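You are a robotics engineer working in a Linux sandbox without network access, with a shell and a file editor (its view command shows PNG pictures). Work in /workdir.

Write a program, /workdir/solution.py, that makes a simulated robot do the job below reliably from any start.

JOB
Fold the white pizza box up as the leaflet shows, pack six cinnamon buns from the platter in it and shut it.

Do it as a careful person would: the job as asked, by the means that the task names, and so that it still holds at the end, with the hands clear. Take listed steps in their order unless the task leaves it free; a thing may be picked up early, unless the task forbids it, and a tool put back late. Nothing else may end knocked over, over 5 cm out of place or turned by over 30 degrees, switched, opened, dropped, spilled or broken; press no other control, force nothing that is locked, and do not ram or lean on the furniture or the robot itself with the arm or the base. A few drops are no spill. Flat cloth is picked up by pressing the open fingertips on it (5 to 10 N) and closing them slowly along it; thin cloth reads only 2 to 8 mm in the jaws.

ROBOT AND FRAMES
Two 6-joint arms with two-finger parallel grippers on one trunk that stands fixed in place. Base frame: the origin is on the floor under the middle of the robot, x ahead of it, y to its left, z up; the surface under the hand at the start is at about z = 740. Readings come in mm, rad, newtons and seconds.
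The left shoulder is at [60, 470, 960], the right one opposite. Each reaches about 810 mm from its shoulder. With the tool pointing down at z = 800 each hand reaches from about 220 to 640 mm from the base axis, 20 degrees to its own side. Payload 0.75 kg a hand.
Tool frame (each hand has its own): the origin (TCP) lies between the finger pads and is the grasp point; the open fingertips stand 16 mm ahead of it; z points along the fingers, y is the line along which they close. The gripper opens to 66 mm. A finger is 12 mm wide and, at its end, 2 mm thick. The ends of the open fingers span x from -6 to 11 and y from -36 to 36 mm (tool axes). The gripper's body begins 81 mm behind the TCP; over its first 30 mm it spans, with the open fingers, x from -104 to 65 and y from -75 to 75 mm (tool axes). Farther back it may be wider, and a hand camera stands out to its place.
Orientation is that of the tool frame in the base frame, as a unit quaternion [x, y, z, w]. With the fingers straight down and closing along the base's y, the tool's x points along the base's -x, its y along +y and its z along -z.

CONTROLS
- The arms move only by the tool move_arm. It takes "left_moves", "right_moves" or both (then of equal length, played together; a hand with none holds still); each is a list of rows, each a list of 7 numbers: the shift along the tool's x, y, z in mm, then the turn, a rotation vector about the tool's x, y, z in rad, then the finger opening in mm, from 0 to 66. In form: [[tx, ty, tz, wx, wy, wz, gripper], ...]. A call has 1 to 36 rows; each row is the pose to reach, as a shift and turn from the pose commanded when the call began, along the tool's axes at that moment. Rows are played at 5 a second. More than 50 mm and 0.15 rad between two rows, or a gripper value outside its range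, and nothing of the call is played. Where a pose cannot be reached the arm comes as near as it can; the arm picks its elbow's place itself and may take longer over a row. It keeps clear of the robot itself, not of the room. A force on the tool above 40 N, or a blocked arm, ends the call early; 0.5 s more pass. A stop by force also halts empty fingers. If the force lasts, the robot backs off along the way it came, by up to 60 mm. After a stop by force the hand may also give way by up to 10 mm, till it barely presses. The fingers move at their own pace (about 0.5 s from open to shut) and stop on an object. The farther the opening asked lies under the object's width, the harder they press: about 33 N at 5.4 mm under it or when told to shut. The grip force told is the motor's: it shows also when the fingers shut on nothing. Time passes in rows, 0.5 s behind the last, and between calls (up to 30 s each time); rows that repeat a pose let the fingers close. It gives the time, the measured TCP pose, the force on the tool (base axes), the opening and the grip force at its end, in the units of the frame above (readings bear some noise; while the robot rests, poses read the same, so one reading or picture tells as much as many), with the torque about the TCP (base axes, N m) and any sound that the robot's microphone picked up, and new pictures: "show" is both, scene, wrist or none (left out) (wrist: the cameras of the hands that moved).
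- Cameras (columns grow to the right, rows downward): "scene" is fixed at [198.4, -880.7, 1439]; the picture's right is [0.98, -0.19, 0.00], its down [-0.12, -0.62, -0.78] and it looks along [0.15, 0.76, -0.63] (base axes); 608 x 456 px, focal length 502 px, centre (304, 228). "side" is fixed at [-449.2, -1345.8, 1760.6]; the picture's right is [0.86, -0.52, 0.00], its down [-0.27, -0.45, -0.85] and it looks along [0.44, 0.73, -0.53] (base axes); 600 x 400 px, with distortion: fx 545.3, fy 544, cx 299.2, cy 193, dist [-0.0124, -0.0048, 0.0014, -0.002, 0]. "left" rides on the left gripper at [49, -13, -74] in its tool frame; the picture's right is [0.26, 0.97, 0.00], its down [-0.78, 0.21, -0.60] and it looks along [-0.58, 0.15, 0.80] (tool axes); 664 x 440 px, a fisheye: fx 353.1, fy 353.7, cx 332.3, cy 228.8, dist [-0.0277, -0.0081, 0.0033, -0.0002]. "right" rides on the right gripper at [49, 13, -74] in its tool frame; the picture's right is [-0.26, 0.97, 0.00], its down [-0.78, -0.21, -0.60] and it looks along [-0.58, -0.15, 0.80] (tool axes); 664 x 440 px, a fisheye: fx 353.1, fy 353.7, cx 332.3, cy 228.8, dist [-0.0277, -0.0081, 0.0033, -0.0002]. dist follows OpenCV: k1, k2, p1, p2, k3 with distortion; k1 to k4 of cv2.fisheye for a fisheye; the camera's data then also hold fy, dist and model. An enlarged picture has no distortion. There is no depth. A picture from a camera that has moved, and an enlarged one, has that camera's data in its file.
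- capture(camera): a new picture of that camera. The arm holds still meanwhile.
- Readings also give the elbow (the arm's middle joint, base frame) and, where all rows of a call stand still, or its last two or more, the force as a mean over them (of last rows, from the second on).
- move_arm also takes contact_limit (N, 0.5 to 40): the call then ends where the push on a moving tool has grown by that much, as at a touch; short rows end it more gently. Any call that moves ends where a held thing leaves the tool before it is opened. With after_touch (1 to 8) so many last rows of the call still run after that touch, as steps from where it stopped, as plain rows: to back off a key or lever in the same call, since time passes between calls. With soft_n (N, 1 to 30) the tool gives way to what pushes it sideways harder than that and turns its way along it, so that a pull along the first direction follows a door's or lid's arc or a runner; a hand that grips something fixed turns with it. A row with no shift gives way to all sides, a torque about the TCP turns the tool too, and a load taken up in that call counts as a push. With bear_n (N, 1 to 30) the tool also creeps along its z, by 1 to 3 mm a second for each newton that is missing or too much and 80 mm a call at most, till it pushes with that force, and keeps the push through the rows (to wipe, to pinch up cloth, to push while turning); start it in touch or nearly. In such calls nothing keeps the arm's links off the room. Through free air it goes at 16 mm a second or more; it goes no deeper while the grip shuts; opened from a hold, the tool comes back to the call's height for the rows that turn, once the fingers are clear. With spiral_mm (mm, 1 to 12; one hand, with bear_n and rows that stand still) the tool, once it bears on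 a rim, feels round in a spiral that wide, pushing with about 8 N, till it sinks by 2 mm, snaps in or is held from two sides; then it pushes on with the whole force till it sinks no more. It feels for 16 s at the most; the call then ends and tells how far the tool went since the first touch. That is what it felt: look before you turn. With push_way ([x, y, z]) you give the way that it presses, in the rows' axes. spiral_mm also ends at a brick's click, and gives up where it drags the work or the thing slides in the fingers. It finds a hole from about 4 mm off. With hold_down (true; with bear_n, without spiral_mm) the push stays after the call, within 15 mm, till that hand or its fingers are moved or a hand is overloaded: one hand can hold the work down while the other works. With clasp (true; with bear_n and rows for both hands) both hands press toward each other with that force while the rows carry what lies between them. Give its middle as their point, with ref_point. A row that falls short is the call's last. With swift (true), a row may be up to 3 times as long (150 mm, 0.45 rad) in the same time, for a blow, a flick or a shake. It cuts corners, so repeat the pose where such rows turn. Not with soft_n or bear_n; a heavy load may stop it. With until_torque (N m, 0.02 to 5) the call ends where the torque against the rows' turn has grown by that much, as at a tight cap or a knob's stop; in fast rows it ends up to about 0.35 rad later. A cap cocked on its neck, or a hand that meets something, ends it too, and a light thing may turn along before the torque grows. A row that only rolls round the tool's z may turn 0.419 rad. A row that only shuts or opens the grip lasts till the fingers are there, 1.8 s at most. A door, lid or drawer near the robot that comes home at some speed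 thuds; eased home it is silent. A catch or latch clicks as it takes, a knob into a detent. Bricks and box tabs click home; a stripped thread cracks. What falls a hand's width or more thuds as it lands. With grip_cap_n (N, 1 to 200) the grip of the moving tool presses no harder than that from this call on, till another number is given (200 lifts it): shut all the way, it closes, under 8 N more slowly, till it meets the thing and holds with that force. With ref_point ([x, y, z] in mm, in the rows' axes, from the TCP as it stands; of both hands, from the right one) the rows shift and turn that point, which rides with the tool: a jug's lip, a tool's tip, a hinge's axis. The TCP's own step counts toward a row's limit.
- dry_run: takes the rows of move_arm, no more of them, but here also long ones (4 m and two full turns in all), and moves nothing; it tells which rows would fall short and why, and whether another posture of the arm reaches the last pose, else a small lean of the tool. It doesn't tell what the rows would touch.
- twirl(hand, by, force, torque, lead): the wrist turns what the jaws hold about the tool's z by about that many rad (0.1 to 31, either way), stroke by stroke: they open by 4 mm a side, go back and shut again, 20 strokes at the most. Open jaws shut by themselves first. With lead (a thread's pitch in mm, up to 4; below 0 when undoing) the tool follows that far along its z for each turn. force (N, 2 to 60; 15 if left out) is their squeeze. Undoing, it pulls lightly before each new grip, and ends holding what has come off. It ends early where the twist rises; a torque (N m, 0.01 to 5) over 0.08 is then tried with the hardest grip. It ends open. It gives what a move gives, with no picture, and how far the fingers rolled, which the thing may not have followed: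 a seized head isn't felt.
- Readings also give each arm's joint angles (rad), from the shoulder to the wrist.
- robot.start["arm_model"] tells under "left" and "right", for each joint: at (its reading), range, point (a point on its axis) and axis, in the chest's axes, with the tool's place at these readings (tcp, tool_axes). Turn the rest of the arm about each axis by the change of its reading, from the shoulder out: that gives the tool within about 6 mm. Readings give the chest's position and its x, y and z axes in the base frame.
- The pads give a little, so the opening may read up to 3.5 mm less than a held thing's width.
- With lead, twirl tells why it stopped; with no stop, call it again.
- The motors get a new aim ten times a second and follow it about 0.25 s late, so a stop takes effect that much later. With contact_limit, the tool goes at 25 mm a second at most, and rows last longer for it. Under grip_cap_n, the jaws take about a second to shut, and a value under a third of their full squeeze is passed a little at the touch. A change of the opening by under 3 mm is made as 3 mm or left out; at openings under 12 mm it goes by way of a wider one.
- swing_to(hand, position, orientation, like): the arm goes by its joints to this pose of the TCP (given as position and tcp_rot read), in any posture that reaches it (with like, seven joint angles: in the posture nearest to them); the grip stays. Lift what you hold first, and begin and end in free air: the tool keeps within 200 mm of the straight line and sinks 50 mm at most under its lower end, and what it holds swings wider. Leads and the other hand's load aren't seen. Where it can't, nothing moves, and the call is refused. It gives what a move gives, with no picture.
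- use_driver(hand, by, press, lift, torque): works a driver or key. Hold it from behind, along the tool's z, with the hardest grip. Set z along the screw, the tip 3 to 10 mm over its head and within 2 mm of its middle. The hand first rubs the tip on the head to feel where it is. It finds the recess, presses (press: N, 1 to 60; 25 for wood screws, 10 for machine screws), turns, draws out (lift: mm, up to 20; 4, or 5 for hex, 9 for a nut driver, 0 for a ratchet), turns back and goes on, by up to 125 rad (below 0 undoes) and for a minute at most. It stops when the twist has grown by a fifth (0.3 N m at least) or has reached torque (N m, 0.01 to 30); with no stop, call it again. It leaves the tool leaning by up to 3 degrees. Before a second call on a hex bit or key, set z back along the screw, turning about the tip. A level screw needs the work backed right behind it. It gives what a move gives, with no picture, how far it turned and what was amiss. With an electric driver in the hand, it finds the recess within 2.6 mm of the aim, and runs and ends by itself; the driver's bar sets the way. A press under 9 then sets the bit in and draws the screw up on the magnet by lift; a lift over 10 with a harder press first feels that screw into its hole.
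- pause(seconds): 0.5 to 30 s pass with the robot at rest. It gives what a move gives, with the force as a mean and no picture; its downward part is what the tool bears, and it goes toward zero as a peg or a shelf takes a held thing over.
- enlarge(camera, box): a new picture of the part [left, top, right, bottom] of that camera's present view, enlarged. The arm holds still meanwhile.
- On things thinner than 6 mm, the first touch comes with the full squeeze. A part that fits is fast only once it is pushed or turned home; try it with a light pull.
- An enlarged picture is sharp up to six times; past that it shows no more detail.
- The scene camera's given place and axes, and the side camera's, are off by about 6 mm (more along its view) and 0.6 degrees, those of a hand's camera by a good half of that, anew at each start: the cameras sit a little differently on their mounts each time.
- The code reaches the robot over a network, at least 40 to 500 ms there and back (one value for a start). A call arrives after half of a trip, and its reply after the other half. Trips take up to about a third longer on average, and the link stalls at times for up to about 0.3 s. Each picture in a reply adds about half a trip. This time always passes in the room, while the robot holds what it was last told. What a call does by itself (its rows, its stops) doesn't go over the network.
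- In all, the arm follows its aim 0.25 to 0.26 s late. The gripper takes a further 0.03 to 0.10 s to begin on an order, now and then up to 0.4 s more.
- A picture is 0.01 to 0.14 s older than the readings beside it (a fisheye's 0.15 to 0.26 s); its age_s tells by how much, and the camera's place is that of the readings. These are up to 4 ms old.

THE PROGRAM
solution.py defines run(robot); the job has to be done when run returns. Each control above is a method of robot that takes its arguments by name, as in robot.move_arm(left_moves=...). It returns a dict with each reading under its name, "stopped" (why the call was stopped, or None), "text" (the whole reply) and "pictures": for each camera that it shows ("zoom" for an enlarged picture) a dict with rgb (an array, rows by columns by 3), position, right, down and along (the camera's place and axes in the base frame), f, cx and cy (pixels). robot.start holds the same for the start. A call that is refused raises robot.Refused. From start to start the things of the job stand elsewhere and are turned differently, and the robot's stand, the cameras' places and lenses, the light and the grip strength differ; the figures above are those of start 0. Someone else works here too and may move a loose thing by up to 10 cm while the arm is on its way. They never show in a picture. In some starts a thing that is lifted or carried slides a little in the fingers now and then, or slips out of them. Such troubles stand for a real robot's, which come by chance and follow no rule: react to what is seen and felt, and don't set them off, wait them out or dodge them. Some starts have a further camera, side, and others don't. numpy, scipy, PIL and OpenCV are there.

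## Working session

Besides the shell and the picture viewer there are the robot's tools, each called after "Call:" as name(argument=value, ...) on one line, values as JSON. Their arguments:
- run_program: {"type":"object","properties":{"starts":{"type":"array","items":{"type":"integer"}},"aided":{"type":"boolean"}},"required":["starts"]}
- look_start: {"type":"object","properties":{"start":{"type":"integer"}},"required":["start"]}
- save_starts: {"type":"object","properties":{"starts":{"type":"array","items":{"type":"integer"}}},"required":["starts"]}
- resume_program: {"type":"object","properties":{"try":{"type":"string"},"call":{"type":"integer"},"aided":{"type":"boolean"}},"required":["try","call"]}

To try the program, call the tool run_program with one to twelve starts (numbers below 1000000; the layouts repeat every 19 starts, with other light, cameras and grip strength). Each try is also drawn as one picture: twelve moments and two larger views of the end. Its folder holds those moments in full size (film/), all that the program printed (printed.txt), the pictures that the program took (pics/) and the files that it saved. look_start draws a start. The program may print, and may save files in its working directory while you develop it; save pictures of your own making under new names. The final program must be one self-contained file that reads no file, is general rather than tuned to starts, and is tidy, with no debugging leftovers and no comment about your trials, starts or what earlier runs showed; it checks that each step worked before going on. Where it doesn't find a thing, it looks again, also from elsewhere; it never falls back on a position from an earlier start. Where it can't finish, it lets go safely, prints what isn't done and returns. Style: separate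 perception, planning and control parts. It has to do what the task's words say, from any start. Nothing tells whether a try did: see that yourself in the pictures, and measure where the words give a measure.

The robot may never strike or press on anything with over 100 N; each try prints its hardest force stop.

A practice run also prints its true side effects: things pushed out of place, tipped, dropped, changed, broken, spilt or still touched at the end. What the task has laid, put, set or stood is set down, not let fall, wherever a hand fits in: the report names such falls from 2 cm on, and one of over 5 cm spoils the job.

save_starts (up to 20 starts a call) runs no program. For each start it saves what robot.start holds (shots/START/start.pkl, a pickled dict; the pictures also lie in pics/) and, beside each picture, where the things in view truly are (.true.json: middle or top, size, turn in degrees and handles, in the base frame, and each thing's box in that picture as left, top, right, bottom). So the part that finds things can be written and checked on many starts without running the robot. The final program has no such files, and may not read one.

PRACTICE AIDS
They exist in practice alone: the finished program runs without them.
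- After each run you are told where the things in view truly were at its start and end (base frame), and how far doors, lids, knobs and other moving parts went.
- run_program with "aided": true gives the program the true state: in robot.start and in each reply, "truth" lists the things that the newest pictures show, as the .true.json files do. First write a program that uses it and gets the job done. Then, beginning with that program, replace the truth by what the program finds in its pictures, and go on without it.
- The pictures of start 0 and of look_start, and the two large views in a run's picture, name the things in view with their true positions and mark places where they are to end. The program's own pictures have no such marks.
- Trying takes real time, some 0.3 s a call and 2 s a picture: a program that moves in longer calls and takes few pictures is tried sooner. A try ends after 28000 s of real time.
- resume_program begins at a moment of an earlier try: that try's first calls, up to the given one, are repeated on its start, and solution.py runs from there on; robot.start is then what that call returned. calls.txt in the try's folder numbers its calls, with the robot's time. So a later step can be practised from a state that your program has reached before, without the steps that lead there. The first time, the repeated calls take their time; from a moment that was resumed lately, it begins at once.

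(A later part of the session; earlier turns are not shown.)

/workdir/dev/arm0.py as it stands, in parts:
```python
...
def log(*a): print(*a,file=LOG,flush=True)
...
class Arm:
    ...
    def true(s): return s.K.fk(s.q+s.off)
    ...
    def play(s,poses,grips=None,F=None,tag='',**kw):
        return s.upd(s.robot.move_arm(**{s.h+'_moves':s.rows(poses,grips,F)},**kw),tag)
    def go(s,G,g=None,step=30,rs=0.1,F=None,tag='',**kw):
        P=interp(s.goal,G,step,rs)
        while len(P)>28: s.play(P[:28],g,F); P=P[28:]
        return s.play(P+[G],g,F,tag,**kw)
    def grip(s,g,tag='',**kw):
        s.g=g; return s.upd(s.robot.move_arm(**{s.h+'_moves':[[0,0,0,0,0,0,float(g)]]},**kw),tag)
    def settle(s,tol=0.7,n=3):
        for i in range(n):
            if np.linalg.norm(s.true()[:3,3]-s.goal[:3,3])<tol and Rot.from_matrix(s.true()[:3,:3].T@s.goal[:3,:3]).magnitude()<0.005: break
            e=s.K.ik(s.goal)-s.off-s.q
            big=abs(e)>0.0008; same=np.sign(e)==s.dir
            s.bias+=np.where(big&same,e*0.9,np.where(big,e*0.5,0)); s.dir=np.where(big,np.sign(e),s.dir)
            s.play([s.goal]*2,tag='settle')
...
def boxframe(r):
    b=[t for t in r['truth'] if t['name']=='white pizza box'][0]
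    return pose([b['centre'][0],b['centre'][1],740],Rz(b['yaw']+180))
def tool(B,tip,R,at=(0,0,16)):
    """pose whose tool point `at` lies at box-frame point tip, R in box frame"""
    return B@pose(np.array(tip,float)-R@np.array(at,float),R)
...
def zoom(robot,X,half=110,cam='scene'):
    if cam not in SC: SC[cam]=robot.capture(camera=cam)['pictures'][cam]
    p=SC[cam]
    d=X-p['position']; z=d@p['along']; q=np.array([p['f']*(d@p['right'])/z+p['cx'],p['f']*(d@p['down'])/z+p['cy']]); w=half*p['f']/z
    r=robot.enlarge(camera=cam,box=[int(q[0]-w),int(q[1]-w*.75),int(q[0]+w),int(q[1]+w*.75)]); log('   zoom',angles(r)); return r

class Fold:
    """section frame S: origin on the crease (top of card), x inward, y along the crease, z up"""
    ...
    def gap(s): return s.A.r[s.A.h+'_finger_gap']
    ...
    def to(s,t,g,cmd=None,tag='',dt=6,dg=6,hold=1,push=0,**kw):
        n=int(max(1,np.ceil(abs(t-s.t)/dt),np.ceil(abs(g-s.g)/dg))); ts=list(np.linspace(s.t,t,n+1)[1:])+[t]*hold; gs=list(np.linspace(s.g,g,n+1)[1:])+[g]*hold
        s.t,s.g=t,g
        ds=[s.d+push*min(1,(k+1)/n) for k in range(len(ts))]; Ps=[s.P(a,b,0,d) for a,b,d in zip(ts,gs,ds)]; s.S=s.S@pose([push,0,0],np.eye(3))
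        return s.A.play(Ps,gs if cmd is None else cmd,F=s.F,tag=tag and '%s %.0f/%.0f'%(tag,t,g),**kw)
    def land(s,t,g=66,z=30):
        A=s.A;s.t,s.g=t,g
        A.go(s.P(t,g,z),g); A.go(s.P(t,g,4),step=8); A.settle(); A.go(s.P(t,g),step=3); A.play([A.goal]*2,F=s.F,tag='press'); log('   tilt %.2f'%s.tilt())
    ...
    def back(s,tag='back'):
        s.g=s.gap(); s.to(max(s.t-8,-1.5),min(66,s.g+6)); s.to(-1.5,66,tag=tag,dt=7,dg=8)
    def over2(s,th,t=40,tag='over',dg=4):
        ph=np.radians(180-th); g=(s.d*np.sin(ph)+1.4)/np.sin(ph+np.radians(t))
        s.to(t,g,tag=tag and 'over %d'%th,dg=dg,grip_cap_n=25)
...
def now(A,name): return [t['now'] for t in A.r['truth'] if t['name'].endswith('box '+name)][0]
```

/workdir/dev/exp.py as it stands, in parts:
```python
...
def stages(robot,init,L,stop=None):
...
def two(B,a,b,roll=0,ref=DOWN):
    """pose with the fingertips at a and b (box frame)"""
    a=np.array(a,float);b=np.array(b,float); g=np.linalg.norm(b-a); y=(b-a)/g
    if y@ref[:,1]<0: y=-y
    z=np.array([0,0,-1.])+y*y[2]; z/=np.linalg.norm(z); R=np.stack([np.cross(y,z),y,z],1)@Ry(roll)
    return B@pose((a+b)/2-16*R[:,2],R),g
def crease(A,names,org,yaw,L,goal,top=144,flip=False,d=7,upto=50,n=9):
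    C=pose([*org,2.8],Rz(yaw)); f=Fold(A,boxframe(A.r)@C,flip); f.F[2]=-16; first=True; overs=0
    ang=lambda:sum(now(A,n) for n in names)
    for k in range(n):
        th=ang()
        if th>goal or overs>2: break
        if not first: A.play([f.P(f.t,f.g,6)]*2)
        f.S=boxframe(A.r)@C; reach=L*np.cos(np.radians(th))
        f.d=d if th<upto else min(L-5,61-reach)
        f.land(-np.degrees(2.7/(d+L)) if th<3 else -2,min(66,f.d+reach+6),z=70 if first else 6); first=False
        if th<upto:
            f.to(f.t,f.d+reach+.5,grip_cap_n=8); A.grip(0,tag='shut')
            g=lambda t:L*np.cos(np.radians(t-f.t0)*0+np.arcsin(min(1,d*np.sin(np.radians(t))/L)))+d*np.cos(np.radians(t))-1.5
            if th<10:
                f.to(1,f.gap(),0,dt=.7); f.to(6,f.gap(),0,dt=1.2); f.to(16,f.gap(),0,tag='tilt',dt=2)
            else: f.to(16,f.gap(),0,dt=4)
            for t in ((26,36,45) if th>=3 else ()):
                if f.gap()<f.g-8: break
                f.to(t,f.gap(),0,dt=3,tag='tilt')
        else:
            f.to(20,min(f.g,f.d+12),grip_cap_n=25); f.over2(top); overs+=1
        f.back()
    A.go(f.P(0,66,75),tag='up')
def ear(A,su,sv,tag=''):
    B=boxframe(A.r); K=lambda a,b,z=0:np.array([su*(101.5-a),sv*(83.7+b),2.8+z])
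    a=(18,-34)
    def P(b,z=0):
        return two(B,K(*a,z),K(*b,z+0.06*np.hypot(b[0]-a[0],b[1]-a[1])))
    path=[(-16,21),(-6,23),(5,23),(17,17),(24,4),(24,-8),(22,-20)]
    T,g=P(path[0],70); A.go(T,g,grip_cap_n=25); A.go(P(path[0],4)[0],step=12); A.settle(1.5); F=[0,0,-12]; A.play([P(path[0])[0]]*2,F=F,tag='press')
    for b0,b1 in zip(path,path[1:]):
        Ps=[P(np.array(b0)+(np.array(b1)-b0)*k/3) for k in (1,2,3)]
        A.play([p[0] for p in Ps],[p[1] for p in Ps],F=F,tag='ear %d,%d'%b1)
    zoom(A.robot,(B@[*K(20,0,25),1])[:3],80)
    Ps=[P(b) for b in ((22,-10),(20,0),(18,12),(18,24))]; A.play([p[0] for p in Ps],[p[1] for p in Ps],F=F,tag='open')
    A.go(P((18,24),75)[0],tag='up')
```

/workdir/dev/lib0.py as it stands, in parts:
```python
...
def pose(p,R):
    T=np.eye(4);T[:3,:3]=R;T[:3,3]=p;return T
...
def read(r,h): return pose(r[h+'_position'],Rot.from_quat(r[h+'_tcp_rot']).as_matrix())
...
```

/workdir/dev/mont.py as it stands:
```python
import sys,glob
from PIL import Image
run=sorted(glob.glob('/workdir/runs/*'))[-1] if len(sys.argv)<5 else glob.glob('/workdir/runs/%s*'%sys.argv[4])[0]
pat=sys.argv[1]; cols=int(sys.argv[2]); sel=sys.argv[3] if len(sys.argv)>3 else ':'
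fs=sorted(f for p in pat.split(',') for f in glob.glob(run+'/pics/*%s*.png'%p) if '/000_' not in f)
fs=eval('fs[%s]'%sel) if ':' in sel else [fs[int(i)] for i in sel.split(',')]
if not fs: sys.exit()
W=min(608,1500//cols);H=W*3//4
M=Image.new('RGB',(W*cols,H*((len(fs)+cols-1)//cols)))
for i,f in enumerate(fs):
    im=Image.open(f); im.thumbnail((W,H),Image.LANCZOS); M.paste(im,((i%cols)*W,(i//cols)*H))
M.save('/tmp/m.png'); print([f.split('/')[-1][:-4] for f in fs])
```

View /tmp/m.png

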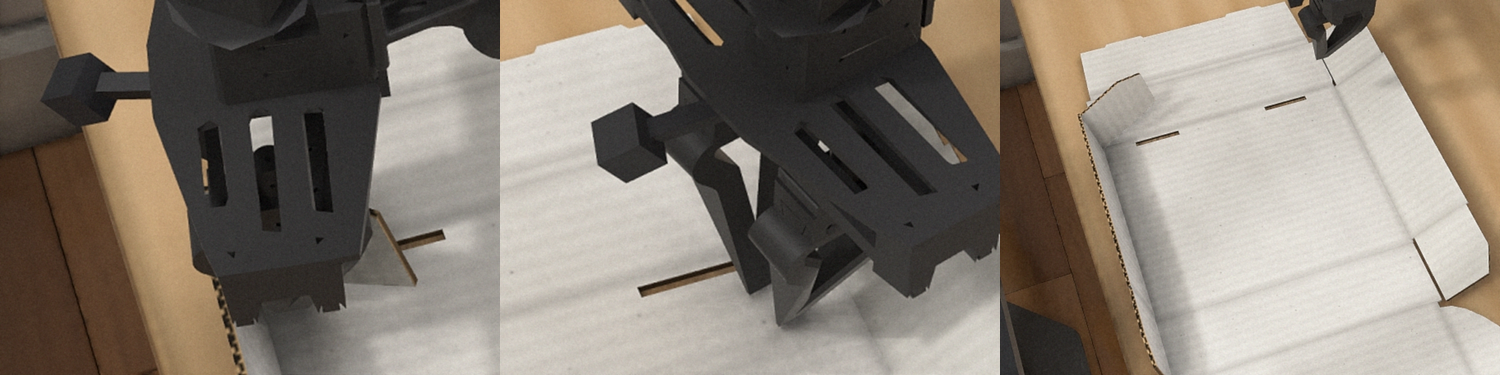

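```bash
cd /workdir; python3 - <<'E'
s=open('/workdir/dev/exp.py').read()
a=s.index('def crease')
s=s[:a]+'''def crease(A,names,org,yaw,L,goal,top=144,flip=False,d=7,upto=50,n=9):
    C=pose([*org,2.8],Rz(yaw)); f=Fold(A,boxframe(A.r)@C,flip); f.F[2]=-16; first=True; overs=0
    ang=lambda:sum(now(A,n) for n in names)
    for k in range(n):
        th=ang()
        if th>goal or overs>2: break
        if not first: A.play([f.P(f.t,f.g,6)]*2)
        f.S=boxframe(A.r)@C; reach=L*np.cos(np.radians(th))
        f.d=max(d,min(14,60-reach)) if th<upto else min(L-5,61-reach)
        f.land(-np.degrees(2.7/(d+L)) if th<3 else -2,min(66,f.d+reach+6),z=70 if first else 6); first=False
        if th<upto:
            f.to(f.t,f.d+reach+.5,grip_cap_n=8)
            if th<10:
                A.grip(0,tag='shut'); f.to(1,f.gap(),0,dt=.7); f.to(6,f.gap(),0,dt=1.2); f.to(16,f.gap(),0,tag='tilt',dt=2)
            else: f.to(f.t,f.g-3,0,hold=2); f.to(16,f.gap(),0,dt=3)
            for t in (26,36,45):
                if f.gap()<(f.g-8 if th<10 else 5): break
                f.to(t,f.gap(),0,dt=3,tag='tilt')
        else:
            f.to(20,min(f.g,f.d+12),grip_cap_n=25); f.over2(top); overs+=1
        f.back()
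    A.go(f.P(0,66,75),tag='up')
def ear(A,su,sv,tag=''):
    B=boxframe(A.r); K=lambda a,b,z=0:np.array([su*(101.5-a),sv*(83.7+b),2.8+z])
    a=(13,-43)
    def P(b,z=0):
        return two(B,K(*a,z),K(*b,z+0.06*np.hypot(b[0]-a[0],b[1]-a[1])))
    path=[(-25,10),(-10,17),(0,20),(14,19),(25,8),(27,-8),(23,-20),(17,-28)]
    T,g=P(path[0],70); A.go(T,g,grip_cap_n=25); A.go(P(path[0],4)[0],step=12); A.settle(1.5); F=[0,0,-16]; A.play([P(path[0])[0]]*2,F=F,tag='press')
    for b0,b1 in zip(path,path[1:]):
        Ps=[P(np.array(b0)+(np.array(b1)-b0)*k/3) for k in (1,2,3)]
        A.play([p[0] for p in Ps],[p[1] for p in Ps],F=F,tag='ear %d,%d'%b1)
    Ps=[P(b) for b in ((20,-24),(22,-17),(24,-10),(24,0),(22,8),(20,16))]; A.play([p[0] for p in Ps],[p[1] for p in Ps],F=F,tag='open')
    A.go(P((20,16),75)[0],tag='up')
def dragto(A,x,y,yaw=0,at=(0,-40)):
    B=boxframe(A.r); G=pose([x,y,740],Rz(yaw)); R0=Rz(90)@DOWN; F=[0,0,-12]
    A.go(tool(B,[*at,75],R0),66); A.go(tool(B,[*at,2.8],R0),step=12); A.play([A.goal]*2,F=F)
    A.go(tool(G,[*at,2.8],R0),step=8,F=F,tag='drag'); A.go(tool(G,[*at,75],R0))
'''
open('/workdir/dev/exp.py','w').write(s)
E
cat > solution.py <<'E'
import sys; sys.path.insert(0,'/workdir/dev')
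from exp import *
def init(robot): return {'R':Arm(robot,'right',np.radians([0,-.22,.34,-.53,.08,1.27]))}
def look(robot,J): zoom(robot,boxframe(J['R'].r)[:3,3],200)
def fingers(robot,J):
    A=J['R']; B=boxframe(A.r)
    for R in (DOWN,Rz(90)@DOWN):
        A.go(tool(B,[0,-130,100],R),40); zoom(robot,A.true()[:3,3]+[0,0,30],90); log(A.true())
def run(robot):
    stages(robot,init,[('drag',0),('rs',0),
     ('ls',lambda r,J:crease(J['R'],['left side'],(101.5,0),180,53.5,77,flip=True)),
     ('rfe',lambda r,J:ear(J['R'],-1,1)),('lfe',lambda r,J:ear(J['R'],1,1)),('d2',lambda r,J:dragto(J['R'],400,-250)),('look',look),('fingers',fingers)])
E
```

```text
(no output)
```

Call:
resume_program(try="014_start12", call=56, aided=true)

```text
start 12: the program ran to its end; ended at 340 s after 146 calls; force stops 0; side effects: none; picture: runs/024_start12/film.png
truly, at the start (base frame, mm): white pizza box middle [437.0, -230.0, 741.0], turned -178.0 degrees; cinnamon bun middle [392.0, 38.0, 762.0], turned 165.0 degrees; white pizza box inside top [437.0, -231.0, 743.0], turned -178.0 degrees; cinnamon bun middle [561.0, 63.0, 762.0], turned 73.0 degrees; cinnamon bun middle [477.0, 50.0, 762.0], turned -61.0 degrees; cinnamon bun middle [548.0, 146.0, 762.0], turned 6.0 degrees; cinnamon bun middle [380.0, 121.0, 762.0], turned 98.0 degrees; cinnamon bun middle [464.0, 133.0, 762.0], turned -128.0 degrees; white pizza box right front ear middle [305.0, -122.0, 741.0], turned to -0.0 degrees (shut 90.0, open 0.0); white pizza box right side middle [309.0, -234.0, 741.0], turned to 0.0 degrees (shut 90.0, open 0.0); white pizza box front wall middle [433.0, -116.0, 741.0], turned to -0.0 degrees (shut 90.0, open 0.0); white pizza box wall top middle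 [432.0, -86.0, 741.0], turned to -0.0 degrees (shut 90.0, open 0.0); white pizza box inner wall middle [431.0, -57.0, 741.0], turned to -0.0 degrees (shut 90.0, open 0.0); white pizza box right back ear middle [314.0, -347.0, 741.0], turned to 0.0 degrees (shut 90.0, open 0.0); white pizza box back wall middle [441.0, -343.0, 741.0], turned to -0.0 degrees (shut 90.0, open 0.0); platter middle [470.0, 92.0, 745.0], turned -82.0 degrees
truly, at the end (base frame, mm): white pizza box middle [378.0, -252.0, 742.0], turned -168.0 degrees; cinnamon bun middle [392.0, 38.0, 762.0], turned 165.0 degrees; white pizza box inside top [378.0, -253.0, 743.0], turned -168.0 degrees; cinnamon bun middle [561.0, 63.0, 762.0], turned 73.0 degrees; cinnamon bun middle [477.0, 50.0, 762.0], turned -61.0 degrees; cinnamon bun middle [548.0, 146.0, 762.0], turned 6.0 degrees; cinnamon bun middle [380.0, 121.0, 762.0], turned 98.0 degrees; cinnamon bun middle [464.0, 133.0, 762.0], turned -128.0 degrees; white pizza box back wall middle [402.0, -362.0, 742.0], turned to -0.0 degrees (shut 90.0, open 0.0); white pizza box right back ear middle [296.0, -385.0, 767.0], turned to -0.9 degrees (shut 90.0, open 0.0); white pizza box left back ear middle [511.0, -337.0, 766.0], turned to -1.1 degrees (shut 90.0, open 0.0); white pizza box lid middle [425.0, -468.0, 741.0], turned to 0.0 degrees (shut 90.0, open 0.0); white pizza box right lid wing middle [311.0, -496.0, 742.0], turned to 0.0 degrees (shut 90.0, open 0.0); white pizza box right side middle [272.0, -275.0, 767.0], turned to 75.4 degrees (shut 90.0, open 0.0); white pizza box left lid wing middle [541.0, -446.0, 742.0], turned to 0.0 degrees (shut 90.0, open 0.0); white pizza box left side middle [486.0, -228.0, 766.0], turned to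 68.4 degrees (shut 90.0, open 0.0)
truly, parts that move: white pizza box right front ear turns from 90 (shut) to 0 (open) degrees: -0 at the start, -0.9 to 139.7 on the way, 77.4 at the end; white pizza box right side turns from 90 (shut) to 0 (open) degrees: 0 at the start, 0 to 87.7 on the way, 75.4 at the end; white pizza box front wall turns from 90 (shut) to 0 (open) degrees: -0 at the start, -0 to 0.1 on the way, 0.1 at the end; white pizza box wall top turns from 90 (shut) to 0 (open) degrees: -0 at the start, -0 to -0 on the way, -0 at the end; white pizza box inner wall turns from 90 (shut) to 0 (open) degrees: -0 at the start, -0 to -0 on the way, -0 at the end; white pizza box right back ear turns from 90 (shut) to 0 (open) degrees: 0 at the start, -0.9 to 0 on the way, -0.9 at the end; white pizza box back wall turns from 90 (shut) to 0 (open) degrees: -0 at the start, -0 to -0 on the way, -0 at the end; white pizza box left side turns from 90 (shut) to 0 (open) degrees: 0 at the start, 0 to 135.6 on the way, 68.4 at the end
```

```bash
cd /workdir; dev/L 100 | grep -v '  tilt' | cut -c1-130; python3 dev/mont.py zoom 3
```

```text
runs/024_start12
== ls
press r t114 e0,-0,1 F3,0,16 h0.8,3.4 g 65.2 0.0   [425 -229 741 3 t0]
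shut r t121 e-1,-0,0 F8,4,17 h0.6,3.2 g 58.2 9.1   [425 -229 741 3 t0]
tilt 16/58 r t127 e0,0,1 F9,5,16 h19.6,3.8 g 57.4 6.0   [425 -229 741 3 t0] | ls 21
tilt 26/57 r t129 e-5,0,-2 F-1,0,20 h21.8,3.9 g 41.6 0.1   [426 -229 741 3 t0] | ls 6 | rs 77
back -2/66 r t132 e-1,-0,0 F-7,-4,17 h1.4,3.2 g 65.8 0.1   [424 -229 741 4 t0] | ls 6
press r t142 e2,1,1 F12,5,15 h1.6,3.4 g 65.6 0.1   [424 -229 741 4 t0] | ls 6
shut r t149 e-0,0,1 F-2,-3,16 h1.3,3.5 g 56.0 8.0   [424 -229 741 3 t0] | ls 6
tilt 16/56 r t155 e2,1,1 F11,6,15 h19.0,3.6 g 55.0 5.3   [424 -229 741 3 t0] | ls 26 | rs 77
tilt 26/55 r t157 e2,1,1 F10,6,14 h27.9,4.1 g 53.6 5.6   [424 -229 741 3 t0] | ls 36 | rs 77
tilt 36/54 r t159 e2,0,1 F8,5,12 h34.1,4.9 g 49.4 8.7   [421 -230 741 3 t0] | ls 42 | rs 77
tilt 45/49 r t160 e3,1,3 F8,5,15 h40.5,5.5 g 49.2 7.8   [421 -230 741 3 t0] | ls 51 | rs 77
back -2/66 r t164 e1,-0,1 F-5,-2,15 h1.8,3.4 g 65.4 0.0   [419 -231 741 3 t0] | ls 22
press r t171 e2,1,1 F13,5,13 h1.5,3.3 g 65.6 0.1   [419 -231 741 3 t0] | ls 22
tilt 26/52 r t178 e3,2,1 F11,6,13 h25.7,4.2 g 48.4 4.7   [419 -231 741 3 t0] | ls 54 | rs 77
tilt 36/48 r t180 e3,0,1 F8,5,11 h31.4,5.1 g 44.2 7.1   [414 -232 741 3 t0] | ls 62 | rs 77
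tilt 45/44 r t182 e4,1,2 F7,3,15 h36.5,5.0 g 44.0 6.9   [414 -232 741 3 t0] | ls 72 | rs 77
back -2/66 r t185 e1,-1,1 F-4,-2,15 h1.9,3.3 g 65.4 0.0   [411 -233 741 3 t0] | ls 34
press r t195 e0,1,1 F9,4,15 h1.2,3.4 g 65.6 0.1   [410 -234 741 3 t0] | ls 34
tilt 26/40 r t202 e-5,1,-2 F-2,-0,15 h13.9,4.0 g 23.0 2.5   [411 -234 741 3 t0] | ls 97 | rs 77
tilt 36/23 r t204 e-1,0,-4 F7,3,8 h6.3,4.9 g 2.4 7.9   [408 -234 741 3 t0] | ls 124 | rs 77
back -2/66 r t208 e-4,-2,0 F-9,-5,19 h0.8,3.2 g 66.0 0.1   [397 -238 741 4 t0] | ls 65
press r t218 e-0,0,0 F-0,-1,17 h0.5,3.0 g 66.0 0.0   [397 -237 741 4 t0] | ls 65 | rs 77
over 144 40/24 r t223 e3,0,1 F6,2,11 h19.8,4.5 g 23.4 0.0   [393 -239 741 5 t0] | ls 128 | lfe -1 | lbe -1 | rs 76
back -2/66 r t226 e-2,-1,0 F-8,-4,18 h1.2,3.3 g 66.0 0.7   [388 -241 741 5 t0] | ls 70 | lfe -1 | lbe -1 | rs 76
press r t236 e1,-0,0 F2,1,17 h0.9,3.2 g 65.8 0.0   [388 -241 741 5 t0] | ls 70 | lfe -1 | lbe -1 | rs 76
over 144 40/27 r t240 e3,1,1 F6,3,14 h22.0,4.3 g 27.2 0.0   [389 -241 741 5 t0] | ls 135 | lfe -1 | lbe -1 | rs 76
back -2/66 r t244 e-2,-1,0 F-6,-2,17 h1.1,3.4 g 66.0 0.0   [384 -243 741 5 t0] | ls 74 | lfe -1 | lbe -1 | rs 76
press r t254 e-2,0,0 F-4,-4,20 h0.7,3.2 g 65.8 0.0   [384 -243 741 5 t0] | ls 74 | lfe -1 | lbe -1 | rs 76
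over 144 40/29 r t259 e3,1,2 F4,2,18 h23.4,4.4 g 29.2 0.7   [385 -243 741 5 t0] | ls 136 | lfe -2 | lbe -2 | rs 76
back -2/66 r t262 e-2,-0,0 F-5,-2,17 h1.1,3.2 g 65.8 0.0   [381 -244 741 5 t0] | ls 76 | lfe -1 | lbe -1 | rs 76
up r t264 e-1,-1,-1 F-1,-1,-7 h76.8,77.1 g 66.0 0.1   [380 -244 742 5 t0] | ls 76 | lfe -1 | lbe -1 | rs 76
CKPT ls call 156
== rfe
press r t275 e0,-0,1 F-2,-2,23 h3.6,7.6 g 66.0 0.1   [382 -245 741 5 t0] | rfe 1 | rs 76 | rbe -1 | lfe -1
ear -10,17 r t277 e0,-1,1 F-4,-6,21 h3.6,7.0 g 66.0 0.1   [382 -245 741 5 t0] | rfe 17 | rs 88 | rbe -1 | lfe -1
ear 0,20 r t278 e1,-2,1 F-3,-5,19 h3.7,7.3 g 66.0 0.2   [382 -245 741 5 t0] | rfe 41 | rs 86 | rbe -1 | lfe -1
ear 14,19 r t279 e2,-3,1 F-2,-5,22 h3.4,7.0 g 63.2 0.7   [382 -245 741 5 t0] | rfe 66 | rs 82 | rbe -1 | lfe -1
ear 25,8 r t281 e3,-4,1 F0,-3,22 h3.5,6.3 g 53.2 1.2   [382 -245 741 5 t0] | rfe 88 | rs 78 | rbe -1 | lfe -1
ear 27,-8 r t282 e3,-2,1 F4,1,22 h3.5,5.5 g 38.0 1.8   [382 -244 742 5 t0] | rfe 112 | rs 74 | rbe -1 | ls 76
ear 23,-20 r t284 e3,-1,1 F3,3,19 h3.5,4.9 g 25.2 2.0   [382 -243 741 5 t0] | rfe 140 | rs 73 | rbe -1 | ls 76
ear 17,-28 r t286 e6,1,1 F0,-0,0 h4.3,4.7 g 5.6 0.4 stopped in row 3 (right hand): the held thing left the tool; the commanded pos
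  STOP stopped in row 3 (right hand): the held thing left the tool; the commanded pose is now the measured one
open r t288 e1,-8,0 F-6,-11,16 h3.5,6.0 g 60.0 2.6   [360 -253 741 17 t0] | rfe 78 | rs 75 | lfe -1 | ls 76
up r t290 e3,4,6 F-1,-1,-7 h83.8,88.1 g 59.2 0.0   [360 -252 742 17 t0] | rfe 78 | rs 75 | lfe -1 | ls 76 | rbe -1
CKPT rfe call 172
== lfe
press r t300 e-1,-2,0 F-2,-1,20 h3.4,7.0 g 65.0 0.0   [359 -253 741 17 t0] | lfe 1 | ls 76 | lbe -1 | rfe 78
ear -10,17 r t301 e-1,-0,1 F-1,-0,17 h3.5,7.3 g 65.0 0.1   [359 -253 741 17 t0] | lfe 20 | ls 84 | rfe 78 | lbe -1
ear 0,20 r t303 e-1,0,1 F-0,1,17 h3.8,7.5 g 65.0 0.1   [359 -253 741 17 t0] | lfe 41 | ls 81 | rfe 78 | lbe -1
ear 14,19 r t304 e-1,1,0 F6,4,17 h3.4,6.8 g 62.2 0.0   [359 -253 741 17 t0] | lfe 62 | ls 78 | rfe 78 | lbe -1
ear 25,8 r t306 e-2,2,1 F2,3,18 h3.4,6.6 g 52.8 0.0   [359 -253 741 17 t0] | lfe 82 | ls 73 | rfe 78 | lbe -1
ear 27,-8 r t307 e-3,3,1 F-2,1,19 h3.6,6.0 g 37.6 0.0   [359 -253 741 17 t0] | lfe 103 | ls 70 | rfe 78 | lbe -1
ear 23,-20 r t308 e-3,3,1 F-0,2,18 h3.6,5.1 g 24.8 0.1   [358 -252 741 17 t0] | lfe 127 | ls 69 | rfe 78 | lbe -1
ear 17,-28 r t310 e-5,4,1 F2,3,19 h3.5,4.6 g 17.4 13.8   [354 -248 741 14 t0] | lfe 143 | ls 69 | lbe -1 | rfe 78
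open r t312 e-0,-3,0 F-1,-3,18 h3.5,6.4 g 59.4 0.3   [356 -251 741 14 t0] | lfe 76 | ls 68 | rfe 78 | lbe -1
up r t314 e-0,0,-0 F1,-0,-7 h77.4,80.7 g 59.2 0.0   [356 -252 742 14 t0] | lfe 74 | ls 68 | rfe 78 | lbe -1 | rs 75
CKPT lfe call 188
== d2
drag r t325 e-12,8,1 F-13,-1,21 h3.0,3.9 g 64.8 0.0   [377 -251 741 12 t0] | ls 68 | rs 75 | lbe -1 | rbe -1 | lfe 74 | rfe 77
CKPT d2 call 194
== look
   zoom [378 -252 742 12 t0] | ls 68 | lbe -1 | rs 75 | rbe -1 | lfe 74 | rfe 77
CKPT look call 197
== fingers
   zoom [378 -252 742 12 t0] | rbe -1 | lbe -1 | rs 75 | ls 68
[[  -1.    -0.2   -0.   403.3]
 [  -0.2    1.    -0.  -379.3]
 [   0.    -0.    -1.   854.1]
 [   0.     0.     0.     1. ]]
   zoom [378 -252 742 12 t0] | rbe -1 | lbe -1 | rs 75 | ls 68
[[   0.2   -1.    -0.   402.3]
 [  -1.    -0.2    0.  -379.2]
 [  -0.     0.    -1.   854.6]
 [   0.     0.     0.     1. ]]
CKPT fingers call 202
['236_zoom', '239_zoom', '241_zoom']
```

View /tmp/m.png

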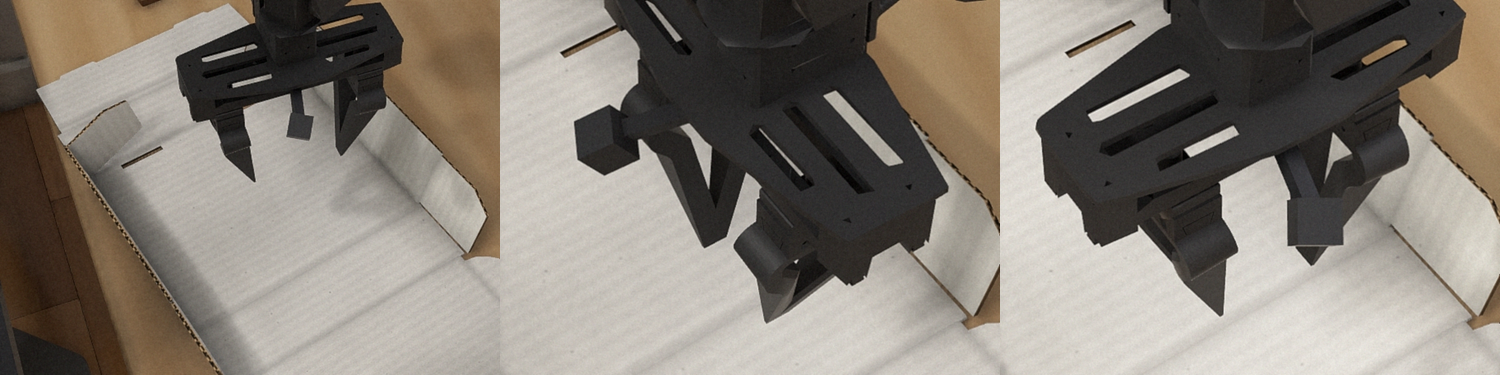

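```bash
cd /workdir
python3 - <<'E'
s=open('/workdir/dev/exp.py').read()
s=s.replace("upto=50,n=9):","upto=50,n=9,e=1.4):").replace("f.over2(top)","f.over2(top,e=e)").replace("reach=L*np.cos(np.radians(th))","reach=L*np.cos(np.radians(th))+(e-1.4)*np.sin(np.radians(th))*.8; reach=max(reach,e)")
open('/workdir/dev/exp.py','w').write(s)
s=open('/workdir/dev/arm0.py').read()
s=s.replace("tag='over',dg=4):","tag='over',dg=4,e=1.4):").replace("(s.d*np.sin(ph)+1.4)","(s.d*np.sin(ph)+e)")
open('/workdir/dev/arm0.py','w').write(s)
E
cat > solution.py <<'E'
import sys; sys.path.insert(0,'/workdir/dev')
from exp import *
def look(robot,J): zoom(robot,boxframe(J['R'].r)[:3,3],200)
def front(robot,J): zoom(robot,(boxframe(J['R'].r)@[0,90,20,1])[:3],150)
def run(robot):
    stages(robot,0,[('look',0),
     ('roll',lambda r,J:crease(J['R'],['wall top','inner wall'],(0,140),-90,57.2,105,top=175,e=7)),('f1',front)])
E
```

```text
(no output)
```

Call:
resume_program(try="024_start12", call=197, aided=true)

```text
start 12: the program ran to its end; ended at 331 s after 2 calls; force stops 0; side effects: none; picture: runs/025_start12/film.png
truly, at the start (base frame, mm): white pizza box middle [437.0, -230.0, 741.0], turned -178.0 degrees; cinnamon bun middle [392.0, 38.0, 762.0], turned 165.0 degrees; white pizza box inside top [437.0, -231.0, 743.0], turned -178.0 degrees; cinnamon bun middle [561.0, 63.0, 762.0], turned 73.0 degrees; cinnamon bun middle [477.0, 50.0, 762.0], turned -61.0 degrees; cinnamon bun middle [548.0, 146.0, 762.0], turned 6.0 degrees; cinnamon bun middle [380.0, 121.0, 762.0], turned 98.0 degrees; cinnamon bun middle [464.0, 133.0, 762.0], turned -128.0 degrees; white pizza box right front ear middle [305.0, -122.0, 741.0], turned to -0.0 degrees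 (shut 90.0, open 0.0); white pizza box right side middle [309.0, -234.0, 741.0], turned to 0.0 degrees (shut 90.0, open 0.0); white pizza box front wall middle [433.0, -116.0, 741.0], turned to -0.0 degrees (shut 90.0, open 0.0); white pizza box wall top middle [432.0, -86.0, 741.0], turned to -0.0 degrees (shut 90.0, open 0.0); white pizza box inner wall middle [431.0, -57.0, 741.0], turned to -0.0 degrees (shut 90.0, open 0.0); white pizza box right back ear middle [314.0, -347.0, 741.0], turned to 0.0 degrees (shut 90.0, open 0.0); white pizza box back wall middle [441.0, -343.0, 741.0], turned to -0.0 degrees (shut 90.0, open 0.0); platter middle [470.0, 92.0, 745.0], turned -82.0 degrees
truly, at the end (base frame, mm): white pizza box middle [378.0, -252.0, 742.0], turned -168.0 degrees; cinnamon bun middle [392.0, 38.0, 762.0], turned 165.0 degrees; white pizza box inside top [378.0, -253.0, 743.0], turned -168.0 degrees; cinnamon bun middle [561.0, 63.0, 762.0], turned 73.0 degrees; cinnamon bun middle [477.0, 50.0, 762.0], turned -61.0 degrees; cinnamon bun middle [548.0, 146.0, 762.0], turned 6.0 degrees; cinnamon bun middle [380.0, 121.0, 762.0], turned 98.0 degrees; cinnamon bun middle [464.0, 133.0, 762.0], turned -128.0 degrees; white pizza box back wall middle [402.0, -362.0, 742.0], turned to -0.0 degrees (shut 90.0, open 0.0); white pizza box left side middle [486.0, -228.0, 766.0], turned to 68.4 degrees (shut 90.0, open 0.0); white pizza box left back ear middle [511.0, -337.0, 766.0], turned to -1.1 degrees (shut 90.0, open 0.0); white pizza box right side middle [272.0, -275.0, 767.0], turned to 75.4 degrees (shut 90.0, open 0.0); white pizza box right back ear middle [296.0, -385.0, 767.0], turned to -0.9 degrees (shut 90.0, open 0.0); white pizza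 box left front ear middle [441.0, -144.0, 777.0], turned to 73.8 degrees (shut 90.0, open 0.0); white pizza box right front ear middle [280.0, -181.0, 774.0], turned to 77.4 degrees (shut 90.0, open 0.0); white pizza box front wall middle [353.0, -141.0, 742.0], turned to 0.1 degrees (shut 90.0, open 0.0)
truly, parts that move: white pizza box right front ear turns from 90 (shut) to 0 (open) degrees: -0 at the start, -0.9 to 139.7 on the way, 77.4 at the end; white pizza box right side turns from 90 (shut) to 0 (open) degrees: 0 at the start, 0 to 87.7 on the way, 75.4 at the end; white pizza box front wall turns from 90 (shut) to 0 (open) degrees: -0 at the start, -0 to 0.1 on the way, 0.1 at the end; white pizza box wall top turns from 90 (shut) to 0 (open) degrees: -0 at the start, -0 to -0 on the way, -0 at the end; white pizza box inner wall turns from 90 (shut) to 0 (open) degrees: -0 at the start, -0 to -0 on the way, -0 at the end; white pizza box right back ear turns from 90 (shut) to 0 (open) degrees: 0 at the start, -0.9 to 0 on the way, -0.9 at the end; white pizza box back wall turns from 90 (shut) to 0 (open) degrees: -0 at the start, -0 to -0 on the way, -0 at the end; white pizza box left side turns from 90 (shut) to 0 (open) degrees: 0 at the start, 0 to 135.6 on the way, 68.4 at the end
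```

```bash
cd /workdir; dev/L 100 | grep -v '  tilt' | sed -E 's/ \| (rs|ls|rbe|lbe|rfe|lfe) -?[0-9]+//g' | cut -c1-130; python3 dev/mont.py zoom 3
```

```text
runs/025_start12
== roll
                   ~~~^^^^^
  File "/workdir/dev/arm0.py", line 108, in now
    def now(A,name): return [t['now'] for t in A.r['truth'] if t['name'].endswith('box '+name)][0]
                            ~~~~~~~~~~~~~~~~~~~~~~~~~~~~~~~~~~~~~~~~~~~~~~~~~~~~~~~~~~~~~~~~~~~^^^
IndexError: list index out of range

   zoom [378 -252 742 12 t0]
['240_zoom']
```

```bash
cd /workdir; python3 - <<'E'
s=open('/workdir/dev/arm0.py').read()
s=s.replace("def now(A,name): return [t['now'] for t in A.r['truth'] if t['name'].endswith('box '+name)][0]",
"""def now(A,*names):
    f=lambda r:{t['name'][16:]:t['now'] for t in r['truth'] if 'now' in t}
    d=f(A.r)
    for cam in ('right','left','scene'):
        if all(n in d for n in names): break
        d={**f(A.robot.capture(camera=cam)),**d}
    if not all(n in d for n in names): log('  unseen',names)
    return sum(d.get(n,0) for n in names)""")
open('/workdir/dev/arm0.py','w').write(s)
s=open('/workdir/dev/exp.py').read()
s=s.replace("sum(now(A,n) for n in names)","now(A,*names)")
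s=s.replace("first=True; overs=0","first=True; overs=0; A.go(f.P(0,66,90),66)")
open('/workdir/dev/exp.py','w').write(s)
E
cat > dev/L <<'E'
#!/bin/bash
cd /workdir; d=$(ls -d runs/* | tail -1); echo $d; tail -n ${1:-100} $d/log.txt | grep -v '^end' | grep -v '^   tilt' | sed -E "s/ \| (${2:-zzz}) -?[0-9]+//g" | cut -c1-150
E
```

```text
(no output)
```

Call:
resume_program(try="024_start12", call=197, aided=true)

```text
start 12: the program ran to its end; ended at 531 s after 123 calls; force stops 0; side effects: none; picture: runs/026_start12/film.png
truly, at the start (base frame, mm): white pizza box middle [437.0, -230.0, 741.0], turned -178.0 degrees; cinnamon bun middle [392.0, 38.0, 762.0], turned 165.0 degrees; white pizza box inside top [437.0, -231.0, 743.0], turned -178.0 degrees; cinnamon bun middle [561.0, 63.0, 762.0], turned 73.0 degrees; cinnamon bun middle [477.0, 50.0, 762.0], turned -61.0 degrees; cinnamon bun middle [548.0, 146.0, 762.0], turned 6.0 degrees; cinnamon bun middle [380.0, 121.0, 762.0], turned 98.0 degrees; cinnamon bun middle [464.0, 133.0, 762.0], turned -128.0 degrees; white pizza box right front ear middle [305.0, -122.0, 741.0], turned to -0.0 degrees (shut 90.0, open 0.0); white pizza box right side middle [309.0, -234.0, 741.0], turned to 0.0 degrees (shut 90.0, open 0.0); white pizza box front wall middle [433.0, -116.0, 741.0], turned to -0.0 degrees (shut 90.0, open 0.0); white pizza box wall top middle [432.0, -86.0, 741.0], turned to -0.0 degrees (shut 90.0, open 0.0); white pizza box inner wall middle [431.0, -57.0, 741.0], turned to -0.0 degrees (shut 90.0, open 0.0); white pizza box right back ear middle [314.0, -347.0, 741.0], turned to 0.0 degrees (shut 90.0, open 0.0); white pizza box back wall middle [441.0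, -343.0, 741.0], turned to -0.0 degrees (shut 90.0, open 0.0); platter middle [470.0, 92.0, 745.0], turned -82.0 degrees
truly, at the end (base frame, mm): white pizza box middle [380.0, -317.0, 742.0], turned -167.0 degrees; cinnamon bun middle [392.0, 38.0, 762.0], turned 165.0 degrees; white pizza box inside top [381.0, -318.0, 743.0], turned -167.0 degrees; cinnamon bun middle [561.0, 63.0, 762.0], turned 73.0 degrees; cinnamon bun middle [477.0, 50.0, 762.0], turned -61.0 degrees; cinnamon bun middle [548.0, 146.0, 762.0], turned 6.0 degrees; cinnamon bun middle [380.0, 121.0, 762.0], turned 98.0 degrees; cinnamon bun middle [464.0, 133.0, 762.0], turned -128.0 degrees; white pizza box inner wall middle [347.0, -176.0, 770.0], turned to 76.1 degrees (shut 90.0, open 0.0); white pizza box wall top middle [347.0, -178.0, 743.0], turned to 17.4 degrees (shut 90.0, open 0.0); white pizza box front wall middle [354.0, -207.0, 742.0], turned to 0.0 degrees (shut 90.0, open 0.0); white pizza box left front ear middle [442.0, -208.0, 777.0], turned to 73.9 degrees (shut 90.0, open 0.0); white pizza box right front ear middle [281.0, -249.0, 775.0], turned to 77.6 degrees (shut 90.0, open 0.0); white pizza box left side middle [489.0, -291.0, 766.0], turned to 68.3 degrees (shut 90.0, open 0.0); white pizza box right side middle [275.0, -342.0, 767.0], turned to 74.5 degrees (shut 90.0, open 0.0); white pizza box back wall middle [407.0, -427.0, 742.0], turned to -0.1 degrees (shut 90.0, open 0.0)
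truly, parts that move: white pizza box right front ear turns from 90 (shut) to 0 (open) degrees: -0 at the start, -0 to 81 on the way, 77.6 at the end; white pizza box right side turns from 90 (shut) to 0 (open) degrees: 0 at the start, 0 to 75.4 on the way, 74.5 at the end; white pizza box front wall turns from 90 (shut) to 0 (open) degrees: -0 at the start, -1.8 to 1.3 on the way, 0 at the end; white pizza box wall top turns from 90 (shut) to 0 (open) degrees: -0 at the start, -0 to 38.7 on the way, 17.4 at the end; white pizza box inner wall turns from 90 (shut) to 0 (open) degrees: -0 at the start, -1.2 to 136.1 on the way, 76.1 at the end; white pizza box right back ear turns from 90 (shut) to 0 (open) degrees: 0 at the start, -0.9 to 0 on the way, -0.9 at the end; white pizza box back wall turns from 90 (shut) to 0 (open) degrees: -0 at the start, -0.1 to -0 on the way, -0.1 at the end; white pizza box left side turns from 90 (shut) to 0 (open) degrees: 68.4 at the start, 68.3 to 68.4 on the way, 68.3 at the end
```

```bash
cd /workdir; dev/L 100 'rs|ls|rbe|lbe|rfe|lfe'; python3 dev/mont.py zoom 3
```

```text
runs/026_start12
== roll
press r t344 e0,-1,1 F3,2,18 h3.7,1.0 g 65.4 0.0   [378 -252 742 12 t0]
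shut r t351 e0,0,1 F-3,-2,18 h3.7,1.0 g 64.2 6.8   [378 -252 742 12 t0]
tilt 16/64 r t357 e-0,-0,1 F2,4,20 h3.9,21.4 g 63.2 7.2   [378 -252 742 12 t0] | iw 11 | wt 12
tilt 26/63 r t359 e-0,0,1 F4,4,18 h4.0,30.8 g 60.8 4.9   [378 -252 742 12 t0] | iw 14 | wt 19
tilt 36/61 r t363 e-3,-9,-13 F0,-1,4 h4.6,11.1 g 11.4 0.0   [375 -250 742 13 t0] | wt 6 | iw -1
back -2/66 r t367 e-5,-1,0 F-5,-6,20 h3.6,1.2 g 66.0 0.2   [378 -264 742 12 t0] | iw -1 | wt 2 | fw -2
press r t376 e-1,1,1 F-1,-1,17 h3.7,0.9 g 66.0 0.1   [378 -265 742 13 t0] | iw -1 | wt 5
shut r t384 e-1,0,1 F-2,-0,16 h3.6,1.0 g 61.6 6.6   [378 -264 742 13 t0] | iw -1 | wt 5
tilt 16/61 r t390 e-1,1,1 F3,5,18 h3.9,20.4 g 60.4 7.6   [378 -264 742 13 t0] | iw 8 | wt 18
tilt 26/60 r t392 e-1,1,1 F4,4,19 h4.1,30.3 g 59.8 5.2   [378 -264 742 13 t0] | iw 12 | wt 24
tilt 36/60 r t393 e-2,4,0 F0,3,13 h4.9,36.7 g 53.6 8.4   [378 -265 742 13 t0] | iw 15 | wt 29
tilt 45/54 r t395 e-3,6,2 F4,6,15 h5.1,42.9 g 53.0 6.4   [378 -265 742 13 t0] | iw 25 | wt 29
back -2/66 r t398 e-3,3,1 F-3,-3,14 h3.4,1.7 g 65.6 0.0   [377 -268 742 12 t0] | iw 6 | wt 9
press r t408 e-0,-0,1 F3,5,18 h3.6,1.2 g 66.0 0.2   [377 -268 742 12 t0] | iw 6 | wt 9
tilt 26/59 r t416 e-1,2,0 F0,2,13 h4.3,28.2 g 53.6 5.1   [377 -269 742 12 t0] | iw 21 | wt 26
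tilt 36/54 r t418 e-2,6,1 F4,7,13 h5.2,35.0 g 50.0 5.0   [377 -269 742 12 t0] | iw 27 | wt 29
tilt 45/50 r t419 e-2,7,2 F6,8,14 h4.9,40.2 g 49.4 8.0   [377 -269 742 12 t0] | iw 37 | wt 30
back -2/66 r t423 e-7,4,1 F-4,-2,18 h3.5,2.0 g 65.4 0.0   [377 -271 742 12 t0] | iw 15 | wt 11
press r t433 e0,1,1 F-2,-1,18 h3.5,1.4 g 65.6 0.0   [377 -272 742 13 t0] | iw 15 | wt 11
tilt 26/53 r t440 e-1,3,0 F3,5,12 h4.4,24.8 g 45.8 5.0   [377 -273 742 13 t0] | iw 33 | wt 26
tilt 36/46 r t442 e-2,6,1 F4,7,15 h4.7,30.9 g 44.2 4.6   [377 -273 742 13 t0] | iw 43 | wt 27
tilt 45/44 r t443 e-2,6,2 F5,7,15 h5.2,35.7 g 42.8 6.4   [377 -273 742 13 t0] | iw 53 | wt 27
back -2/66 r t447 e-3,4,1 F-3,-2,16 h3.7,2.4 g 65.6 0.0   [376 -276 742 13 t0] | iw 24 | wt 12
press r t457 e-1,1,1 F-2,-2,19 h3.6,1.0 g 66.0 0.1   [376 -276 742 13 t0] | iw 24 | wt 12
tilt 26/29 r t464 e-1,0,-2 F5,5,13 h4.5,9.7 g 11.6 4.1   [376 -274 742 13 t0] | iw 71 | wt 39
tilt 36/12 r t466 e-4,7,0 F3,8,14 h5.3,7.7 g 4.2 7.1   [377 -278 742 13 t0] | iw 88 | wt 36
back -2/66 r t470 e-3,-0,1 F-3,-4,18 h3.7,1.8 g 65.8 0.1   [377 -287 742 13 t0] | iw 45 | wt 17
press r t480 e-1,-1,0 F-3,-6,18 h3.4,0.7 g 66.0 0.0   [377 -287 742 13 t0] | wt 17 | iw 45
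over 175 40/14 r t484 e-6,10,1 F4,8,12 h4.4,12.6 g 12.6 3.9   [379 -296 742 13 t0] | iw 96 | wt 35
back -2/66 r t488 e-4,3,1 F-5,-2,17 h3.4,1.7 g 65.6 0.0   [379 -303 741 13 t0] | iw 50 | wt 17
press r t498 e0,-0,1 F3,4,17 h3.7,1.4 g 66.0 0.1   [379 -304 742 13 t0] | wt 17 | iw 50
over 175 40/14 r t503 e-5,9,3 F-1,0,2 h5.3,15.0 g 14.8 1.5 stopped in row 10 (right hand): the held thing left the tool; the commanded pose is now th 
  STOP stopped in row 10 (right hand): the held thing left the tool; the commanded pose is now the measured one
back -2/66 r t507 e-4,1,0 F-4,-3,17 h3.5,1.1 g 65.6 0.1   [380 -312 742 13 t0] | iw 67 | wt 18
press r t516 e1,0,0 F0,3,17 h3.3,1.0 g 66.0 0.2   [380 -312 742 13 t0] | wt 18 | iw 67
over 175 40/16 r t522 e-1,7,1 F2,5,11 h4.2,14.6 g 16.0 0.1   [380 -311 742 13 t0] | iw 136 | wt 32
back -2/66 r t525 e0,1,0 F-3,-4,16 h3.3,1.5 g 65.2 0.0   [381 -316 742 13 t0] | iw 76 | wt 17
up r t527 e0,2,1 F-2,-0,-5 h78.7,79.0 g 65.6 0.1   [380 -317 742 13 t0] | iw 76 | wt 17
CKPT roll call 317
== f1
   zoom [380 -317 742 13 t0] | iw 76 | wt 17
CKPT f1 call 320
['369_zoom']
```

```bash
cd /workdir; python3 - <<'E'
s=open('/workdir/dev/exp.py').read()
s=s.replace("n=9,e=1.4):","n=9,e=1.4,dmax=14,tilts=(26,36,45)):").replace("min(14,60-reach)","min(dmax,60-reach)").replace("for t in (26,36,45):","for t in (tilts if th>=3 else (21,)):")
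open('/workdir/dev/exp.py','w').write(s)
E
cat > solution.py <<'E'
import sys; sys.path.insert(0,'/workdir/dev')
from exp import *
def look(robot,J): zoom(robot,boxframe(J['R'].r)[:3,3],200)
def front(robot,J): zoom(robot,(boxframe(J['R'].r)@[0,90,20,1])[:3],150)
def run(robot):
    stages(robot,0,[('f1',0),('d3',lambda r,J:dragto(J['R'],380,-220,12)),
     ('fw',lambda r,J:crease(J['R'],['front wall'],(0,86.5),-90,61.6,44,d=1.5,upto=100,n=5)),('f2',front)])
E
```

```text
(no output)
```

Call:
resume_program(try="026_start12", call=320, aided=true)

```text
start 12: the program ran to its end; ended at 638 s after 61 calls; force stops 0; side effects: buns box inner is still touched; picture: runs/027_start12/film.png
truly, at the start (base frame, mm): white pizza box middle [437.0, -230.0, 741.0], turned -178.0 degrees; cinnamon bun middle [392.0, 38.0, 762.0], turned 165.0 degrees; white pizza box inside top [437.0, -231.0, 743.0], turned -178.0 degrees; cinnamon bun middle [561.0, 63.0, 762.0], turned 73.0 degrees; cinnamon bun middle [477.0, 50.0, 762.0], turned -61.0 degrees; cinnamon bun middle [548.0, 146.0, 762.0], turned 6.0 degrees; cinnamon bun middle [380.0, 121.0, 762.0], turned 98.0 degrees; cinnamon bun middle [464.0, 133.0, 762.0], turned -128.0 degrees; white pizza box right front ear middle [305.0, -122.0, 741.0], turned to -0.0 degrees (shut 90.0, open 0.0); white pizza box right side middle [309.0, -234.0, 741.0], turned to 0.0 degrees (shut 90.0, open 0.0); white pizza box front wall middle [433.0, -116.0, 741.0], turned to -0.0 degrees (shut 90.0, open 0.0); white pizza box wall top middle [432.0, -86.0, 741.0], turned to -0.0 degrees (shut 90.0, open 0.0); white pizza box inner wall middle [431.0, -57.0, 741.0], turned to -0.0 degrees (shut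 90.0, open 0.0); white pizza box right back ear middle [314.0, -347.0, 741.0], turned to 0.0 degrees (shut 90.0, open 0.0); white pizza box back wall middle [441.0, -343.0, 741.0], turned to -0.0 degrees (shut 90.0, open 0.0); platter middle [470.0, 92.0, 745.0], turned -82.0 degrees
truly, at the end (base frame, mm): white pizza box middle [380.0, -241.0, 742.0], turned -166.0 degrees; cinnamon bun middle [392.0, 38.0, 762.0], turned 165.0 degrees; white pizza box inside top [381.0, -243.0, 743.0], turned -166.0 degrees; cinnamon bun middle [561.0, 63.0, 762.0], turned 73.0 degrees; cinnamon bun middle [477.0, 50.0, 762.0], turned -61.0 degrees; cinnamon bun middle [548.0, 146.0, 762.0], turned 6.0 degrees; cinnamon bun middle [380.0, 121.0, 762.0], turned 98.0 degrees; cinnamon bun middle [464.0, 133.0, 762.0], turned -128.0 degrees; white pizza box inner wall middle [355.0, -138.0, 810.0], turned to 60.9 degrees (shut 90.0, open 0.0); white pizza box wall top middle [352.0, -124.0, 786.0], turned to 16.6 degrees (shut 90.0, open 0.0); white pizza box front wall middle [356.0, -141.0, 762.0], turned to 51.4 degrees (shut 90.0, open 0.0); white pizza box left front ear middle [442.0, -134.0, 777.0], turned to 78.0 degrees (shut 90.0, open 0.0); white pizza box right front ear middle [277.0, -176.0, 777.0], turned to 80.4 degrees (shut 90.0, open 0.0); white pizza box left side middle [489.0, -215.0, 766.0], turned to 67.5 degrees (shut 90.0, open 0.0); white pizza box right side middle [272.0, -268.0, 766.0], turned to 67.7 degrees (shut 90.0, open 0.0); white pizza box back wall middle [407.0, -351.0, 741.0], turned to -0.0 degrees (shut 90.0, open 0.0)
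truly, parts that move: white pizza box right front ear turns from 90 (shut) to 0 (open) degrees: -0 at the start, -0 to 147.4 on the way, 80.4 at the end; white pizza box right side turns from 90 (shut) to 0 (open) degrees: 0 at the start, 0 to 75.4 on the way, 67.7 at the end; white pizza box front wall turns from 90 (shut) to 0 (open) degrees: -0 at the start, -1.8 to 104.4 on the way, 51.4 at the end; white pizza box wall top turns from 90 (shut) to 0 (open) degrees: -0 at the start, -0 to 38.7 on the way, 16.6 at the end; white pizza box inner wall turns from 90 (shut) to 0 (open) degrees: -0 at the start, -1.2 to 136.1 on the way, 60.9 at the end; white pizza box right back ear turns from 90 (shut) to 0 (open) degrees: 0 at the start, -0.9 to 0 on the way, -0.9 at the end; white pizza box back wall turns from 90 (shut) to 0 (open) degrees: -0 at the start, -0.1 to -0 on the way, -0 at the end; white pizza box left side turns from 90 (shut) to 0 (open) degrees: 68.4 at the start, 67.5 to 71.6 on the way, 67.5 at the end
```

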